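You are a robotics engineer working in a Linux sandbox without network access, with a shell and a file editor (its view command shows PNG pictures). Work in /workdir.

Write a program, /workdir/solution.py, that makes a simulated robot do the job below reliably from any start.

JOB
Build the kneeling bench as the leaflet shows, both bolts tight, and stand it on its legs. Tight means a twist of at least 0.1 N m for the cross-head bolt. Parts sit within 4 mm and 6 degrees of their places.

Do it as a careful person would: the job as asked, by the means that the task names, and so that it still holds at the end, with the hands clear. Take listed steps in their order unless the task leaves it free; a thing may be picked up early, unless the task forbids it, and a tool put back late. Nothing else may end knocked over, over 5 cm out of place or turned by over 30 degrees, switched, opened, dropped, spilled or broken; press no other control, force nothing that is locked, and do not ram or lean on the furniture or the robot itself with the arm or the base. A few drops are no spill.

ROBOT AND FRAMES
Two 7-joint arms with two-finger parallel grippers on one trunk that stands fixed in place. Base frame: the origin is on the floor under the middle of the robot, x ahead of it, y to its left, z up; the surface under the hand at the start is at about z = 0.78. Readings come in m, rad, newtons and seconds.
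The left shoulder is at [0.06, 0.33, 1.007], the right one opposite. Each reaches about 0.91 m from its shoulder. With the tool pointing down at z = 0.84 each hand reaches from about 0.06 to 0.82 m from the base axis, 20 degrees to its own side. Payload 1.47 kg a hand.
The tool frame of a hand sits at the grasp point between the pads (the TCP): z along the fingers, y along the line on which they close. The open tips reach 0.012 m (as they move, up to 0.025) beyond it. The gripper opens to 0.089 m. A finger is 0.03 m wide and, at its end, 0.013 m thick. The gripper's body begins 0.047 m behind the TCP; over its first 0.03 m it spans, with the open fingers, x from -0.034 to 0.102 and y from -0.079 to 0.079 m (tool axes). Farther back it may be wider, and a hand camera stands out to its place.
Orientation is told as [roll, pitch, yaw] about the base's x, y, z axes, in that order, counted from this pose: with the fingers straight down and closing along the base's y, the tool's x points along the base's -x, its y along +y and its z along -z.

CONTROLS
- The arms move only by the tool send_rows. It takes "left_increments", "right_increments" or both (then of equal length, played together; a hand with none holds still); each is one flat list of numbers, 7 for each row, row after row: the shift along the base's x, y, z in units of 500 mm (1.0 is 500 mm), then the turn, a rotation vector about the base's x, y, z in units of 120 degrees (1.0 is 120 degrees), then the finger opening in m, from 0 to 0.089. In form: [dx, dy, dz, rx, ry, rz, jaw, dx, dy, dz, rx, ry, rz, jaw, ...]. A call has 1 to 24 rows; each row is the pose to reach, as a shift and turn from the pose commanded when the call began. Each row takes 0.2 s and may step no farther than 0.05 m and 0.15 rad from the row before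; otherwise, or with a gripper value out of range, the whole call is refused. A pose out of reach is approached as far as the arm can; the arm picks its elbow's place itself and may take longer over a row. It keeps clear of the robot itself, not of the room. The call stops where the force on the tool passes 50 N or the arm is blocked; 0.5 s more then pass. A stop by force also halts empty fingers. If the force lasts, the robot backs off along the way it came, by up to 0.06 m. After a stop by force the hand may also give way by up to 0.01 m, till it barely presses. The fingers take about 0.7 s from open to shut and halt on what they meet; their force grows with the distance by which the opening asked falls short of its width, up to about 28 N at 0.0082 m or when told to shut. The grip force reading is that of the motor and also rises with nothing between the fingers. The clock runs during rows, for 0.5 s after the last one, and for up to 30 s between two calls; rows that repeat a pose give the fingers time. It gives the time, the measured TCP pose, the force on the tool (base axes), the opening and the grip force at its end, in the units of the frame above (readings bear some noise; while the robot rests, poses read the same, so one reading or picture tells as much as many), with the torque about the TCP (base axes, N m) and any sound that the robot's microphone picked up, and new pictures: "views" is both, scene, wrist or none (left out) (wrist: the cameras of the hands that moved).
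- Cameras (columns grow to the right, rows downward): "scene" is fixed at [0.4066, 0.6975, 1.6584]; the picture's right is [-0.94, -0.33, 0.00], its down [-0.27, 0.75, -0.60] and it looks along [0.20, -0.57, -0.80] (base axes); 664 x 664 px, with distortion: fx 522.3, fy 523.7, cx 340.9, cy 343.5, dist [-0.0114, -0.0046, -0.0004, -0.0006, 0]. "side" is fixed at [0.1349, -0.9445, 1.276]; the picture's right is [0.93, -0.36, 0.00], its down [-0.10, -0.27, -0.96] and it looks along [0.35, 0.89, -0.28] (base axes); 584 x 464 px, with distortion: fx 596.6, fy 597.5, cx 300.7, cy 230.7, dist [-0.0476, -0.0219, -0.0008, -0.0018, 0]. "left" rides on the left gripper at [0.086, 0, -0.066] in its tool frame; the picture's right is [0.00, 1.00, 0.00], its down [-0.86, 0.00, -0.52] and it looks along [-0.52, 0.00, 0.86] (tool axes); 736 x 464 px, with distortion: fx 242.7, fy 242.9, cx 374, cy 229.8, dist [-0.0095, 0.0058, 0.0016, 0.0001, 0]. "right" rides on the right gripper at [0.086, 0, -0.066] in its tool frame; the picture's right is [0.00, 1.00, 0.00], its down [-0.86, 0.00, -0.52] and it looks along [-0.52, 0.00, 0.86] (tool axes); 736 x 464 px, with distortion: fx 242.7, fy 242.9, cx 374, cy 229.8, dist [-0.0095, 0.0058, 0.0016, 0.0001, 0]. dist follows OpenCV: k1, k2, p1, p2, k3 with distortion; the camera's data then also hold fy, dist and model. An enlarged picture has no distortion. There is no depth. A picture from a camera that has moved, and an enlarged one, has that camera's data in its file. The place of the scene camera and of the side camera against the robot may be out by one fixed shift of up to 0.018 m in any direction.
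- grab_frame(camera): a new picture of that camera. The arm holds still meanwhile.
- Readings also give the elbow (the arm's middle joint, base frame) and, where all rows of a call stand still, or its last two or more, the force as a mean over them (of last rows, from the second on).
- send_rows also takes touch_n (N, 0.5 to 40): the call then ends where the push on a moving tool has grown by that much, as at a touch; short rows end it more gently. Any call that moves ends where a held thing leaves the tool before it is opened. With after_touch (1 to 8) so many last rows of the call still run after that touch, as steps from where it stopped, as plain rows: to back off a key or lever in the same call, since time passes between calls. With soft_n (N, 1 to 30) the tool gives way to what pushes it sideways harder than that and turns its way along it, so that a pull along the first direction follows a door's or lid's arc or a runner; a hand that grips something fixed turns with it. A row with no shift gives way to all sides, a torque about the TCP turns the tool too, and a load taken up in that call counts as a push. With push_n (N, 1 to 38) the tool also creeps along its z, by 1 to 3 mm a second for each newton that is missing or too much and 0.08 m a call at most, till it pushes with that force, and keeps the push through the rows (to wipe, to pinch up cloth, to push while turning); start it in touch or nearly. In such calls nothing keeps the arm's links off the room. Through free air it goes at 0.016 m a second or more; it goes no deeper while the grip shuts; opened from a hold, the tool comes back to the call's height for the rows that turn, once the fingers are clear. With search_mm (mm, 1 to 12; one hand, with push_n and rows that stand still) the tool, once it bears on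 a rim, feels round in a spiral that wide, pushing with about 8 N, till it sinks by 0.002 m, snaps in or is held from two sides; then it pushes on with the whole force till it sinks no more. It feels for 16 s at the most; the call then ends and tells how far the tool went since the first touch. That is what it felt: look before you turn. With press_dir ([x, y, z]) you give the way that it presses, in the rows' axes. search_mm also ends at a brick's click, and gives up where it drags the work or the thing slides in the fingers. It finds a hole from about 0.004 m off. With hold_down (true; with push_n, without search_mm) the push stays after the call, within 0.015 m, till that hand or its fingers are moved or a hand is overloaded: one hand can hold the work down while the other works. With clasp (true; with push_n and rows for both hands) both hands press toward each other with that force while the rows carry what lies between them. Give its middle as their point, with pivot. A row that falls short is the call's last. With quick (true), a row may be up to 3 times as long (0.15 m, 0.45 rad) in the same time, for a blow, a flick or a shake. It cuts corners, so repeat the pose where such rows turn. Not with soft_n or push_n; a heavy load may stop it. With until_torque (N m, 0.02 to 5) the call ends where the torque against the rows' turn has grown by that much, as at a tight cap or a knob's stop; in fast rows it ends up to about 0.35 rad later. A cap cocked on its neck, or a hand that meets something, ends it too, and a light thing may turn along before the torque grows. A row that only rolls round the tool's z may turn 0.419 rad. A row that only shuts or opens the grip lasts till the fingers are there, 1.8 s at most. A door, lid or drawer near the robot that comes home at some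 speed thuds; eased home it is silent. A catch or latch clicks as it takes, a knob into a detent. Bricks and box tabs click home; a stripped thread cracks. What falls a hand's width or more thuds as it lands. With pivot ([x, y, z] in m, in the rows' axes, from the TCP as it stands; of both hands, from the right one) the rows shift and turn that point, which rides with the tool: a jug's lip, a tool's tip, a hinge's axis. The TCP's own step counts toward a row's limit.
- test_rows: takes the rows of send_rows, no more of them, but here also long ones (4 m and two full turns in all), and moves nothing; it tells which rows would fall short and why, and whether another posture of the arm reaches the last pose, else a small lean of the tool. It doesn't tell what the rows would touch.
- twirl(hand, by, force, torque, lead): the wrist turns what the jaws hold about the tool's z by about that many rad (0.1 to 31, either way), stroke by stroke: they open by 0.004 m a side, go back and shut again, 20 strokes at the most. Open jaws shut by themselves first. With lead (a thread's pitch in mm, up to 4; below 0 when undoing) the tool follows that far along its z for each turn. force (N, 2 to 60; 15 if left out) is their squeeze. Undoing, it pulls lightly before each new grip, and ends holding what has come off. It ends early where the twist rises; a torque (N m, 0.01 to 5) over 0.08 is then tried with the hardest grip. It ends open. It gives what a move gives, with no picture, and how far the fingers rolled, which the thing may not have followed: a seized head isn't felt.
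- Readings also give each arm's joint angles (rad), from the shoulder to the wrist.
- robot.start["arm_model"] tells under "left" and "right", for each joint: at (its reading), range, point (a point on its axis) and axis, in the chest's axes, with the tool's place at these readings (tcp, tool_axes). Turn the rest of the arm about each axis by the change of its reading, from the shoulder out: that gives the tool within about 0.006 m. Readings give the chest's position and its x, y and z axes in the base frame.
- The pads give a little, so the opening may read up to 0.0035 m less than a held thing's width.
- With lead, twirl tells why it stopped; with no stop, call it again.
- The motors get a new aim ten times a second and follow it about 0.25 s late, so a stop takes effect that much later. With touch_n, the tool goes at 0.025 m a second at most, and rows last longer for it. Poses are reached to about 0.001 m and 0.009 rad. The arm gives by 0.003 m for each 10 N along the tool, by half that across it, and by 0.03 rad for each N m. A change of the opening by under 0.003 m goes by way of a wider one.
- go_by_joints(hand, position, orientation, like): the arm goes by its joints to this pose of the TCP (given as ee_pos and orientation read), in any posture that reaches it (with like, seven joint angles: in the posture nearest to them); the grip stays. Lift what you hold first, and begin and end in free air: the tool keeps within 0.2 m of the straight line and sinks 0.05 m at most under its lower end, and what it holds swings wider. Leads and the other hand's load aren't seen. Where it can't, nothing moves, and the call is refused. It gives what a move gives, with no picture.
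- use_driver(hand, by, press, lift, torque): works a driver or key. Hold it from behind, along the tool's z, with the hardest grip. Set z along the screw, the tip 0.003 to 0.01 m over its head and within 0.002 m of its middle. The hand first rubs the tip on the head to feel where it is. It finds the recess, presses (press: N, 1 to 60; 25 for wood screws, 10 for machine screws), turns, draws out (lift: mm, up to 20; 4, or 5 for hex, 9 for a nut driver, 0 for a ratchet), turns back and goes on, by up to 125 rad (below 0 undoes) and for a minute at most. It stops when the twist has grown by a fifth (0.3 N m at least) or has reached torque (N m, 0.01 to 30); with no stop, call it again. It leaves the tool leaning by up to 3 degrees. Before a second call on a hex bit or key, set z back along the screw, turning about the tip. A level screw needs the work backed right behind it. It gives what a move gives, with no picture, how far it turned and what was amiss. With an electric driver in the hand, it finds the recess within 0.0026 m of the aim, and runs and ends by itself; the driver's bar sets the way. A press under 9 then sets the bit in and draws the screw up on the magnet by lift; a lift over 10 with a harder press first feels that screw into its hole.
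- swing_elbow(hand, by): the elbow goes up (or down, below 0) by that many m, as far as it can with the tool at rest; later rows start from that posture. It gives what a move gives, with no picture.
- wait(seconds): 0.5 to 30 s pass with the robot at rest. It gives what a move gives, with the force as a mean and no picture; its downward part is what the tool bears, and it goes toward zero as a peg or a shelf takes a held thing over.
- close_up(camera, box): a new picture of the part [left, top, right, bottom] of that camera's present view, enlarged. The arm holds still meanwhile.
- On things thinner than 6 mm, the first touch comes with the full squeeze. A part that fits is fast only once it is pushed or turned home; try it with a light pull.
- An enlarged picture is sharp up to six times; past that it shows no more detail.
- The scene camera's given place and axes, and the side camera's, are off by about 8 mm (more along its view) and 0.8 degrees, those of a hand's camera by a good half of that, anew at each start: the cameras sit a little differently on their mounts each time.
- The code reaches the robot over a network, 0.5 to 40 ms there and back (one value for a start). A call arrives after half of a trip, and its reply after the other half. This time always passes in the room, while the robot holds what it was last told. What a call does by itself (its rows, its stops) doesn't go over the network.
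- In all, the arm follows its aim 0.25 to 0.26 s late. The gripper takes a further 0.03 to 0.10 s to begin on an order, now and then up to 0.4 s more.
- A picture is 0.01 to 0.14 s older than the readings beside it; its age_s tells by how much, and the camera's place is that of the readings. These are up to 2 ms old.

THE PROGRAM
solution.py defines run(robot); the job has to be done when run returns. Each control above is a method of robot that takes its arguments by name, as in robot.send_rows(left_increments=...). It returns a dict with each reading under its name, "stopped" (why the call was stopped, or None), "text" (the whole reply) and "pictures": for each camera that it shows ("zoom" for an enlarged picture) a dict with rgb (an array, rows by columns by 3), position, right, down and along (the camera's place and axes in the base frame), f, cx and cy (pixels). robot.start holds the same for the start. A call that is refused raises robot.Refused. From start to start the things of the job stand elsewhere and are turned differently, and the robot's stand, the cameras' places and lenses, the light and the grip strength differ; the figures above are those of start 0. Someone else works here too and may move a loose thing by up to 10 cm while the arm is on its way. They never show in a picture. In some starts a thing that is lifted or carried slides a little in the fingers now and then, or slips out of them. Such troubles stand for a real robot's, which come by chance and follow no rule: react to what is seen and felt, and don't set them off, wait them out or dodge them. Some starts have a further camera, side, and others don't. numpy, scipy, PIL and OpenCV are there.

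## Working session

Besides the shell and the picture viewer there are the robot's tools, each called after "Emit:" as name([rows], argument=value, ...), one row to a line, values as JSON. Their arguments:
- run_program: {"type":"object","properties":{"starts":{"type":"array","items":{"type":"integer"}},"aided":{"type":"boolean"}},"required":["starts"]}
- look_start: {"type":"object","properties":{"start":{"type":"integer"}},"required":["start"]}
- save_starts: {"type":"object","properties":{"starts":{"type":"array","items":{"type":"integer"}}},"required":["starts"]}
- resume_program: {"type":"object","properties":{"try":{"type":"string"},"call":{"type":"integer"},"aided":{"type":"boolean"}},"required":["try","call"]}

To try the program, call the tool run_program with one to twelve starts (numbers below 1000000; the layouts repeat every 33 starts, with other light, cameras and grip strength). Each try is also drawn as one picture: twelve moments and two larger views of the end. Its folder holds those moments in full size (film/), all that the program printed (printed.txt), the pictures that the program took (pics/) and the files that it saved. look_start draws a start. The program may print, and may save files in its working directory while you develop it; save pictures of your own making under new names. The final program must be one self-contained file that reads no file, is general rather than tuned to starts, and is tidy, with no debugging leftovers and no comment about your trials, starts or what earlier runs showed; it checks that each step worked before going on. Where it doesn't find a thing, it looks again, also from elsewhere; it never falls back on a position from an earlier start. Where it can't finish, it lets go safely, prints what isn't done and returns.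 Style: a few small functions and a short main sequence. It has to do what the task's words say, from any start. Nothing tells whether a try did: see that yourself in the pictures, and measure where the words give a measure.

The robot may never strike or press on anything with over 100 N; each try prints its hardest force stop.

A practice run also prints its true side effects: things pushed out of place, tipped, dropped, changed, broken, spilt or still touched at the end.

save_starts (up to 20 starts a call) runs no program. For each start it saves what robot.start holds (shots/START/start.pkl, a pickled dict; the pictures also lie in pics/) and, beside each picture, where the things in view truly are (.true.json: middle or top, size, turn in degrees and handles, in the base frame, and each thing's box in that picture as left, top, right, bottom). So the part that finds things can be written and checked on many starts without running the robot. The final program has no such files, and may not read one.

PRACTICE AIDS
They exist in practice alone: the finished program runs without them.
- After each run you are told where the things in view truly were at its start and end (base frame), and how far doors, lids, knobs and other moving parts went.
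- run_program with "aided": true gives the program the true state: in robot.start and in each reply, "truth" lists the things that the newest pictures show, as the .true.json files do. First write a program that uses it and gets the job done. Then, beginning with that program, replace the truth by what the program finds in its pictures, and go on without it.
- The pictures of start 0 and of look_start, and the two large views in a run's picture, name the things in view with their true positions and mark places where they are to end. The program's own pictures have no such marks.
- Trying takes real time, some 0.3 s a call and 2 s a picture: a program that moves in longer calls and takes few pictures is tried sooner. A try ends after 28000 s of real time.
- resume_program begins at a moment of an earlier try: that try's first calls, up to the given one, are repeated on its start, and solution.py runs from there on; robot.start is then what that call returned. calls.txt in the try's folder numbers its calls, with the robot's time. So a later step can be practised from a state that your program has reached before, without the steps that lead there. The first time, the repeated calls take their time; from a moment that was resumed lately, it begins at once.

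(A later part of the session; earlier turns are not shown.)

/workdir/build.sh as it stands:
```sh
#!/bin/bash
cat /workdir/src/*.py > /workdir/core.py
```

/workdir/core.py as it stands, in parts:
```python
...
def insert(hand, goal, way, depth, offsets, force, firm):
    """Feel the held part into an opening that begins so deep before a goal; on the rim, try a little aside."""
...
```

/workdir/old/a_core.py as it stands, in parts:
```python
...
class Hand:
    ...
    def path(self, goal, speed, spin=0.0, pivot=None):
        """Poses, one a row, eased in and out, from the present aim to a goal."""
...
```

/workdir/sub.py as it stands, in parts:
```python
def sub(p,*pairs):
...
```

```bash
cd /workdir && cp solution.py old/dev_solution.py && cat > /tmp/e.py <<'EOF'
import sys; sys.path.insert(0,'/workdir')
from sub import sub
sub('h', "        except (Trouble, robot.Refused) as trouble:\n            print(f\"Trouble with", "        except Exception as trouble:\n            print(f\"Trouble with",
    "    except (Trouble, robot.Refused) as trouble:\n        print(f\"The hands", "    except Exception as trouble:\n        print(f\"The hands")
EOF
cat sub.py; python /tmp/e.py; ./build.sh; cp core.py solution.py; tail -22 solution.py; cat spy.py watch.py hooks.py
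```

```text
def sub(p,*pairs):
    p='/workdir/src/'+[f for f in __import__('os').listdir('/workdir/src') if f.startswith(p)][0]
    s=open(p).read()
    for a,b in zip(pairs[::2],pairs[1::2]):
        if isinstance(a,tuple):
            i=s.index(a[0]); j=s.index(a[1],i) if a[1] else len(s); s=s[:i]+b+s[j:]
        else:
            assert s.count(a)==1,(p,a,s.count(a)); s=s.replace(a,b)
    open(p,'w').write(s)
STEPS = (("finding the parts", get_ready), ("setting the legs", set_legs), ("fitting the locking bar", fit_bar),
         ("putting the bolts in", set_bolts), ("tightening the bolts", tighten), ("standing the bench up", stand_up))


def run(robot):
    rig, done = Rig(robot), 0
    for attempt in range(10):
        try:
            if attempt:
                recover(rig)
            for done, (_, step) in enumerate(STEPS):
                step(rig)
            print("The bench is built, its bolts are tight and it stands on its legs.")
            break
        except Exception as trouble:
            print(f"Trouble with {STEPS[done][0]}: {trouble}")
    else:
        print("Not done:", ", ".join(name for name, _ in STEPS[done:]))
    try:
        finish(rig)
    except Exception as trouble:
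        print(f"The hands are not back at rest: {trouble}")
"""development wrapper: logs calls, keeps the truth, records what the perception saw"""
import os,sys,pickle,time,copy,traceback
import numpy as np, cv2
import core
from core import *
np.set_printoptions(precision=4,suppress=True,linewidth=220)
LOG=open('log.txt','w') if '/runs/' in os.getcwd() else sys.stdout
NAMES={'seat':'bench seat','leg':'bench leg','locking bar':'locking bar','bolt':'cross-head bolt','electric driver':'electric cross screwdriver','driver':'cross screwdriver'}
CENTRE={'seat':[0,0,-.01],'leg':[0,0,.087],'locking bar':[0,0,0],'bolt':[0,0,-.0195],'electric driver':[0,0,.153],'driver':[0,0,.095]}
class Spy:
    def __init__(s,robot):
        s._r=robot; s.start=robot.start; s.truth=robot.start.get('truth',[]); s.all=list(s.truth); s.n=0; s.t=0; s.Refused=robot.Refused; s.views=[]; s.k=0
    def __getattr__(s,name):
        f=getattr(s._r,name)
        def call(**kw):
            r=f(**kw); s.n+=1; s.t=r.get('time_s',s.t)
            if r.get('pictures'): s.truth=r.get('truth',[]); s.all+=s.truth
            if name=='send_rows':
                h='left' if 'left_increments' in kw else 'right'
                ex=[l[:150] for l in r['text'].split('\n') if not l.startswith(('left_','right_','chest','time_s','left joints','right joints','stops so far','truth','hardest press'))]
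                ex=[l.replace("the force on the tool changed by as much as was asked",'touch')[:60] if 'as much as was' in l else l for l in ex]
                if ex or 'touch_n' in kw:
                    log('    ',h[0],{k:v for k,v in kw.items() if 'incr' not in k and k!='press_dir'},r[h+'_ee_pos'],'F',r.get(h+'_mean force',r[h+'_force']),'M',r[h+'_moment'],'jaw',r[h+'_opening'],*ex)
            if name=='test_rows' and 'every row' not in r['text']: log('     test',r['text'][:170].replace('\n',' '))
            return r
        return call
SPY=None
def log(*a): print(f'{SPY.n:3d} {SPY.t:5.1f}' if SPY else '',*a,file=LOG,flush=True)
def true_of(part,truth=None):
    c=part.pose@CENTRE[part.kind.name]
    T=[t for t in (SPY.truth if truth is None else truth) if t['name']==NAMES[part.kind.name]]
    return min(T,key=lambda t:length(np.array(t['centre'])-c),default=None)
def miss(part,truth=None):
    t=true_of(part,truth); return None if t is None else (part.pose@CENTRE[part.kind.name]-t['centre'])*1000
def err(part,truth=None):
    t=true_of(part,truth)
    return 'unseen' if t is None else f"err {np.round(miss(part,truth),1)} yaw {np.degrees(heading(part.pose.x)):.1f}/{t['yaw']} tilt {np.degrees(np.arccos(min(1,part.pose.z[2]))):.1f}/{t['tilt']}"
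def state(rig):
    idx=lambda c: None if c is None else c.side if isinstance(c,Hand) else rig.parts.index(c)
    P=lambda q: q and (q.p,q.R)
    return dict(parts=[(p.kind.name,p.local.p,p.local.R,idx(p.carrier)) for p in rig.parts],lost=[p.lost for p in rig.parts],
                reading={k:v for k,v in rig.reading.items() if k not in('pictures','truth','text','arm_model')},tight=[idx(p) for p in rig.tight],
                hands={h.side:(h.fix.copy(),h.jaw) for h in rig.hands},wide=[h.wide for h in rig.hands],front=P(rig.front),home=P(rig.driver_home))
def pack(v):
    d=dict(v.__dict__); d={k:d[k] for k in('rgb','mounted','f','centre','dist','size','camera','in_front')}
    d['rgb']=cv2.imencode('.png',d['rgb'],[cv2.IMWRITE_PNG_COMPRESSION,1])[1]
    for k in('mounted','camera'): d[k]=(d[k].p,d[k].R)
    return d
def record(kind,rig,hand,part,views,before=None,truth=None,**extra):
    os.makedirs('rec',exist_ok=True); SPY.k+=1
    pickle.dump(dict(kind=kind,side=hand and hand.side,part=part and rig.parts.index(part),views=[pack(v) for v in views],state=before or state(rig),after=state(rig),truth=SPY.truth if truth is None else truth,call=SPY.n,**extra),
                open(f"rec/{SPY.k:03d}_{kind}_{part.kind.name.split()[-1] if part else ''}.pkl",'wb'))
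def trace(*names):
    for name in names:
        def wrap_(f,name=name):
            def g(*a,**k):
                try: return f(*a,**k)
                finally: log(name,*[x.side if isinstance(x,Hand) else x.kind.name for x in a if isinstance(x,(Hand,Part))],*[f'{x.pose.p} lean {np.arccos(min(1,-x.pose.z[2])):.2f} roll {x.roll(x.pose):.1f} q7 {x.read("joint angles")[6]:.1f} jaw {x.opening}' for x in a[:1] if isinstance(x,Hand)])
            return g
        setattr(core,name,wrap_(getattr(core,name)))
def run(robot):
    global SPY
    SPY=Spy(robot); t=time.time()
    try: core.run(SPY); log('END')
    except BaseException as e:
        log('FAIL',traceback.format_exc()[-1500:]); print('FAIL',repr(e),[f.name for f in traceback.extract_tb(e.__traceback__)][2:])
    print(f'sim {SPY.t:.0f} real {time.time()-t:.0f}')
KINDS={k.name:k for k in vars(core).values() if isinstance(k,Kind)}
KINDS['hand driver']=DRIVER; KINDS['bit']=SHAFT
def set_state(rig,st):
    rig.parts=[Part(KINDS[n],Pose(p,R)) for n,p,R,c in st['parts']]
    for part,(n,p,R,c) in zip(rig.parts,st['parts']):
        part.carrier=None if c is None else rig.hands[c=='right'] if isinstance(c,str) else rig.parts[c]
    for h in rig.hands: h.fix,h.jaw=st['hands'][h.side]
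    for h,w in zip(rig.hands,st.get('wide',())): h.wide=w
    for p,l in zip(rig.parts,st.get('lost',())): p.lost=l
    rig.tight=[rig.parts[i] for i in st.get('tight',())]
    if st.get('front'): rig.front=Pose(*st['front'])
    if st.get('home'): rig.driver_home=Pose(*st['home'])
    if any(n=='bit' for n,*_ in st['parts']):
        d=rig.one(DRIVER); rig.one(SHAFT).put(d.pose,d); rig.driver_home=d.pose
def resume(robot,rec,which='after'):
    global SPY
    import glob
    start=dict(robot.start)
    if 'left_ee_pos' not in start: start=dict(robot.wait(seconds=.5))
    start['pictures']={c:robot.grab_frame(camera=c)['pictures'][c] for c in('left','right')}
    SPY=Spy(robot); SPY.start=start; rig=Rig(SPY)
    set_state(rig,pickle.load(open(glob.glob('/workdir/runs/'+rec+'*')[0],'rb'))[which])
    return rig
"""logging-only wrappers round the perception"""
import spy,core,builtins
from spy import *
STACK=[]
old_look=Hand.look
def look(self,*a,**k):
    v=old_look(self,*a,**k)
    for s in STACK: s['views'].append(v); s['truth']=list(spy.SPY.truth)+s['truth']
    return v
Hand.look=look
old_fit=core.fit
def fit_(*a,**k):
    m,q,n=old_fit(*a,**k)
    if STACK: STACK[-1]['q'].append(round(float(q),2))
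    return m,q,n
core.fit=fit_
def newest(T):
    out=[]
    for t in T:
        if not any(o['name']==t['name'] and length(np.subtract(o['centre'],t['centre']))<.02 for o in out): out.append(t)
    return out
def watch(name,tag,get,limit=2.5):
    f=getattr(core,name)
    def g(*a,**k):
        hand=a[0] if isinstance(a[0],Hand) else None; rig=hand.rig if hand else a[0]
        s=dict(views=[v for x in a if isinstance(x,list) for v in x],truth=list(spy.SPY.truth) if any(isinstance(x,list) for x in a) else [],q=[]); b=state(rig); STACK.append(s)
        was={p:p.pose for p in rig.parts}; parts=get(*a) if name not in('survey','find_seat') else None
        try: return f(*a,**k)
        finally:
            STACK.pop(); T=newest(s['truth']); parts=get(*a) if parts is None else parts
            record(tag,rig,hand,parts[0] if parts and name!='survey' else None,s['views'],b,T)
            for p in parts:
                d=miss(p,T); mv=length(p.pose@CENTRE[p.kind.name]-was[p]@CENTRE[p.kind.name])*1000 if p in was else 0
                line=f"{tag} {p.kind.name} moved {mv:.1f} {err(p,T)} q {s['q'][:2]} max {max(s['q'],default=0)}"
                log(f'#{spy.SPY.k}',line,'fitted' if p.fitted else '')
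                if d is not None and length(d)>limit: print(f'#{spy.SPY.k}',line[:95])
    setattr(core,name,g)
watch('find_seat','findseat',lambda rig:rig.all(SEAT))
watch('survey','survey',lambda rig:[p for p in rig.parts if p.kind.name in NAMES],3)
watch('sight','sight',lambda h,p:[p])
watch('sight_held','held',lambda h:[h.held] if h.held else [],5)
watch('sight_seat','seat',lambda h,*a:[h.rig.seat])
watch('inspect','inspect',lambda h,k=None:h.rig.fitted(k)+[h.rig.seat],3)
watch('seat_stays','stays',lambda h,*a:[h.rig.seat])
watch('sight_tip','bit',lambda h,t:[h.held],6)
watch('locate','locate',lambda rig,p,*a:[p],0)
trace('lower_leg','close_on','let_go','insert','drive','feel_tip','screw','draw_tight','roll_bench','relay','recover','back_away','put_driver_back')

TROUBLES=[0]; T0=time.time(); LIMIT=[6,3000]
class Abort(BaseException): pass
def print_(*a):
    builtins.print(*[str(x)[:130] for x in a]); log('PRINT',*a); TROUBLES[0]+=1
    if sys.exc_info()[1]:
        log([f.name for f in traceback.extract_tb(sys.exc_info()[2]) if f.name!='g'])
        if TROUBLES[0]>=LIMIT[0] or time.time()-T0>LIMIT[1]: raise Abort()
core.print=print_
old_raise=Hand.raise_elbow
def raise_elbow(h):
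    n,e,p=spy.SPY.n,h.read('elbow'),h.pose; old_raise(h)
    if spy.SPY.n>n: log('  elbow',h.side,e,h.read('elbow'),'tool moved',length(h.pose.p-p.p).round(4),h.rig.reading['stopped'])
Hand.raise_elbow=raise_elbow

old_turn=core.turn_driver
def turn_(h,b,angle,*a,**k):
    r=old_turn(h,b,angle,*a,**k); d=h.held
    log('STROKE',round(angle,2),r,'miss',((d.pose.p-b.pose.p)*1000)[:2].round(1),'over bar',round((d.pose.p[2]-.828)*1000,1),'aim',b.pose.p,'tip',(d.local.p*1000).round(1),'lean',round(float(np.arccos(min(1,-h.pose.z[2]))),3),'F',h.read('force'),'M',h.read('moment'))
    return r
core.turn_driver=turn_
old_screw=core.screw
def screw_(h,b,*a):
    log('SCREW from',err(b),err(h.held)); r=old_screw(h,b,*a); h.look(); log('SCREW',r,err(b),err(h.held)); t=true_of(b); builtins.print('screw',r,t and t['centre'][2],end='; ')
    return r
core.screw=screw_
import watch,spy,core,builtins,glob,os,re,random
from spy import *
START=int(re.search(r'start(\d+)',os.getcwd()).group(1)) if '/runs/' in os.getcwd() else 0
def quick_start(rig):
    f=[f for f in sorted(glob.glob(f'/workdir/runs/*_start{START}/rec/*survey*')) if os.getcwd() not in f][-1]
    for hand in rig.hands: hand.move(hand.drawn_in(hand.pose.at_height(max(hand.pose.p[2], 1.1))))
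    set_state(rig,pickle.load(open(f,'rb'))['after'])
    if rig.driver_home is None:
        d=rig.one(DRIVER); rig.driver_home=d.pose
        if not rig.all(SHAFT): rig.parts.append(Part(SHAFT,d.pose)); rig.one(SHAFT).put(d.pose,d)
    for h in rig.hands:
        h.jaw=OPEN
        for k in range(3): h.look()
def use_quick_start():
    if not [f for f in glob.glob(f'/workdir/runs/*_start{START}/rec/*survey*') if os.getcwd() not in f]: return
    def get_ready(rig):
        if rig.driver_home is None: quick_start(rig)
    core.STEPS=(('finding',get_ready),)+core.STEPS[1:]
def drop(hand,poses):
    """opens the fingers during the last rows"""
    hand.follow(poses[:-2]); hand.jaw=hand.wide; hand.follow(poses[-2:]); hand.rig.call('wait',seconds=1.); hand.jaw=0; hand.follow([hand.pose])
def measure_twist(rig):
    hd=rig.one(HAND_DRIVER); bolts=rig.all(BOLT)
    plan=choose(rig,hd,[pinch(UP*.135,0,l,.027,.05) for l in (0,)],.075,*[upright_ways(b,flat(b.pose.p),.03) for b in bolts[:1]])
    if plan.hand is None: bolts=bolts[::-1]; plan=choose(rig,hd,[pinch(UP*.135,0,0,.027,.05)],.075,*[upright_ways(b,flat(b.pose.p),.03) for b in bolts[:1]])
    h=plan.hand; h.jaw=.05; hd.put(plan.ways[0][0]); travel(h,hd.pose@plan.grip.pose+UP*.075); h.look()
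    T=lambda n:[t for t in spy.SPY.truth if t['name']==n]
    hd.put(Pose(at_height(T('cross screwdriver')[0]['centre'],DRIVER_TIP),hd.pose.R)); home=hd.pose
    close_on(h,hd,plan.grip); h.shift(UP*.085)
    for b in bolts:
        goal=flat(b.pose.p+UP*.03,heading(plan.ways[1][0].x))
        if strain(h,[goal@hd.local.inv],.05,h.obstacles(hd))==np.inf: continue
        travel(h,goal@hd.local.inv); h.look()
        tb=true_of(b); td=T('cross screwdriver')[0]
        h.settle(h.pose+(at_height(np.subtract(tb['centre'],td['centre']),0)-UP*.022)); h.shift(-UP*.02,.02,touch_n=3); out=[]; y0=tb['yaw']; a0=tool_yaw(h.pose)
        m0=None
        for k in range(22):
            h.follow([h.pose.turned(-UP*.03*(j+1),h.pose.p) for j in range(4)],push_n=18); r=rig.reading; h.look(); m=r[h.side+'_moment'][2]; d=(y0-true_of(b)['yaw'])%360
            log('tw',np.degrees(wrap(a0-tool_yaw(h.pose))).round(),d,r[h.side+'_moment'],h.pose.p[2]); out.append(f"{d:.0f}/{m:.2f}")
            if 12<d<180: break
        builtins.print('twist bolt deg/Nm',*out[-5:])
        h.shift(UP*.035,.04)
    raise watch.Abort()
    travel(h,(home+UP*.08)@hd.local.inv); h.settle((home+UP*.07)@hd.local.inv); h.move(home@hd.local.inv,.025,touch_n=4); let_go(h,home,None,UP*.075)
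def with_twist():
    S=list(core.STEPS); done=[]
    def step(rig):
        if not done:
            done.append(1)
            try: measure_twist(rig)
            except (AttributeError,TypeError,IndexError) as e: builtins.print('twist hook',repr(e))
    S.insert(5,('twist',step)); core.STEPS=tuple(S)
def collect(rig):
    rnd=random.Random(START); seat=rig.seat
    def one(part,grips,rise,lift,places):
        ways=[w for p in places for w in upright_ways(part,seat.pose@p,.04)]
        plan=choose(rig,part,grips,rise,ways)
        if plan.hand is None: return log('no plan',part.kind.name)
        h=plan.hand; part.put(plan.ways[0][0]); h.jaw=plan.grip.jaw; travel(h,part.pose@plan.grip.pose+UP*rise); h.look()
        t=true_of(part); part.put(part.pose+at_height(t['centre']-part.pose@CENTRE[part.kind.name],0))
        close_on(h,part,plan.grip); h.shift(UP*lift,.05)
        poses=route(h,plan.ways[1][0]@part.local.inv); drop(h,poses[:max(3,round(len(poses)*rnd.uniform(.25,1)))])
        core.back_away(h); area=flat(part.middle,heading(rig.front.x)); views=[]; TT=[]
        for s in ((.08,0),(-.08,0),(0,.08),(0,-.08)):
            views+=look_down(rig,area@[*s,0]); TT+=spy.SPY.truth
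        TT+=rig.robot.grab_frame(camera='scene')['truth']; TT=watch.newest(TT)
        record('drop',rig,h,part,views,None,TT)
        others=[p.pose@CENTRE[p.kind.name] for p in rig.all(part.kind) if p is not part]
        t=[t for t in TT if t['name']==NAMES[part.kind.name] and all(length(o-t['centre'])>.012 for o in others)]
        if not t: builtins.print(part.kind.name,'gone'); rig.parts[:]=[p for p in rig.parts if not p.goes_with(part)]; return
        t=t[0]; builtins.print(part.kind.name,'from',(seat.pose.inv@part.middle).round(2),'to',(seat.pose.inv@t['centre']).round(3),t['tilt'])
        R=turn(UP*np.radians(t['yaw']))@turn((X if part.kind is LEG else Y)*np.radians(t['tilt']))
        if part.kind is LEG and t['tilt']>30: part.kind=LEG._replace(boxes=[box(.11,.11,.02)]); part.put(flat(t['centre']))
        elif part.kind is DRIVER: pass
        else: part.put(Pose(t['centre']-R@CENTRE[part.kind.name],R))
        part.lost=False
    if START%2:
        keep=core.moves
        def moves(*a): yield next(keep(*a))
        core.moves=moves; set_legs(rig)
    jobs=[(b,BOLT_GRIPS,.05,.03,[Pose(i+UP*.078)]) for b,i in zip(rig.all(BOLT),INSERTS)]
    legs=[(l,LEG_GRIPS,.075,.031,[Pose(s+UP*.042) for s in SLOTS[::1-2*k] if all(length(s-o.local.p)>.03 for o in rig.fitted(LEG))][:1]) for k,l in enumerate(rig.all(LEG)) if not l.fitted]
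    bar=[(rig.one(BAR),bar_grips((0,-.04,-.08,-.11,-.135),(0,np.pi),(0,.2,-.2)),.06,.025,[flat([0,.035,.034],1.)])]
    drv=[(rig.one(DRIVER),DRIVER_GRIPS,.075,.085,[Pose(i+UP*.068) for i in INSERTS])]
    for j in jobs+(bar+legs if START%3 else legs+bar)+drv:
        try: one(*j)
        except (Trouble,TypeError) as e:
            builtins.print('skip',j[0].kind.name,str(e)[:60])
            for h in rig.hands: core.back_away(h,keep=False)
    raise watch.Abort()
def with_collect():
    core.STEPS=(core.STEPS[0],('collect',collect))
def with_ladder():
    old=core.lean_on; n=[0]
    def lean(h):
        n[0]+=1; rig=h.rig; b=min(rig.all(BOLT),key=lambda b:length(b.pose.p-h.held.pose.p))
        def yaw():
            h.look(); return (true_of(b) or {'yaw':np.nan})['yaw']
        s=old(h); y0=yaw(); out=[]
        ladder={0:(11,13,13,15,15,18,18,22),1:(16,16,16,20,20,25)}[(n[0]+START)%2]
        for p in ladder:
            r=rig.call('send_rows',**h.rows([h.pose]*5),push_n=p,press_dir=list(-UP))
            out.append(f"{p}:{wrap(np.radians(y0-yaw()))*57.3:.0f}/{r[h.side+'_moment'][2]:.2f}"+('!'+re.sub(r'\D','',r['stopped'][30:75]) if r['stopped'] else ''))
        builtins.print('ladder',*out)
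        return s
    core.lean_on=lean
def with_seating():
    old=core.lean_on
    def lean(h):
        rig=h.rig; R=rig.robot
        def tp():
            T=R.grab_frame(camera=h.side)['truth']; b=min([t for t in T if 'bolt' in t['name']],key=lambda t:length(np.subtract(t['centre'][:2],h.pose.p[:2])))
            return b['yaw'],[t.get('now') for t in T if 'shaft' in t['name']]
        def row(tag): y,s=tp(); log('EXP',tag,f'z {h.pose.p[2]:.4f} yaw {np.degrees(tool_yaw(h.pose)):.0f} F',h.read('force').round(1),'M',h.read('moment'),y,s,str(rig.reading["stopped"])[30:60]); return y
        row('start'); s=old(h); y0=row('run')
        h.shift(UP*.005,.03); h.shift(-UP*.01,.01,touch_n=2); row('touch'); m=[]
        for k in range(12):
            rig.call('send_rows',**h.rows([h.pose.turned(-UP*.045*(j+1),h.held.pose.p) for j in range(4)]),push_n=3.5,press_dir=list(-UP),until_torque=.12); y1=row(k); m.append(h.read('moment')[2])
            if rig.reading['stopped'] or m[-1]>.09: break
        for p in (14,):
            rig.call('send_rows',**h.rows([h.pose]*5),push_n=p,press_dir=list(-UP)); y2=row(p)
        builtins.print('seat',len(m),max(m),y0,y1,y2)
        h.shift(UP*.006,.03)
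        return s
    core.lean_on=lean
def with_strokes():
    old=core.turn_driver
    def turn_(h,angle,**k):
        r=old(h,angle,**k); rd=h.rig.reading; M,F=h.read('moment'),h.read('force')
        h.look(); b=min(h.rig.all(BOLT),key=lambda b:length(b.pose.p-h.held.pose.p)); t=true_of(b) or {}
        log('STROKE',round(angle,2),r,f'yaw {np.degrees(tool_yaw(h.pose)):.0f}','tip',((h.held.pose.p-b.pose.p)*1000).round(1),'M',M,'F',F,'bolt',t.get('centre'),t.get('yaw'),t.get('tilt'),'drv',err(h.held),'jaw',h.opening)
        return r
    core.turn_driver=turn_
def force_drop(kind,share,place=None):
    old=core.bring; done=[]
    def bring(hand,where):
        if hand.held.kind is kind and not done:
            done.append(1); seat=hand.rig.seat
            goal=seat.pose@(where if place is None else Pose(place,where.R))@hand.held.local.inv
            poses=route(hand,goal); drop(hand,poses[:max(3,round(len(poses)*share))])
            raise Trouble('forced drop')
        return old(hand,where)
    core.bring=bring
```

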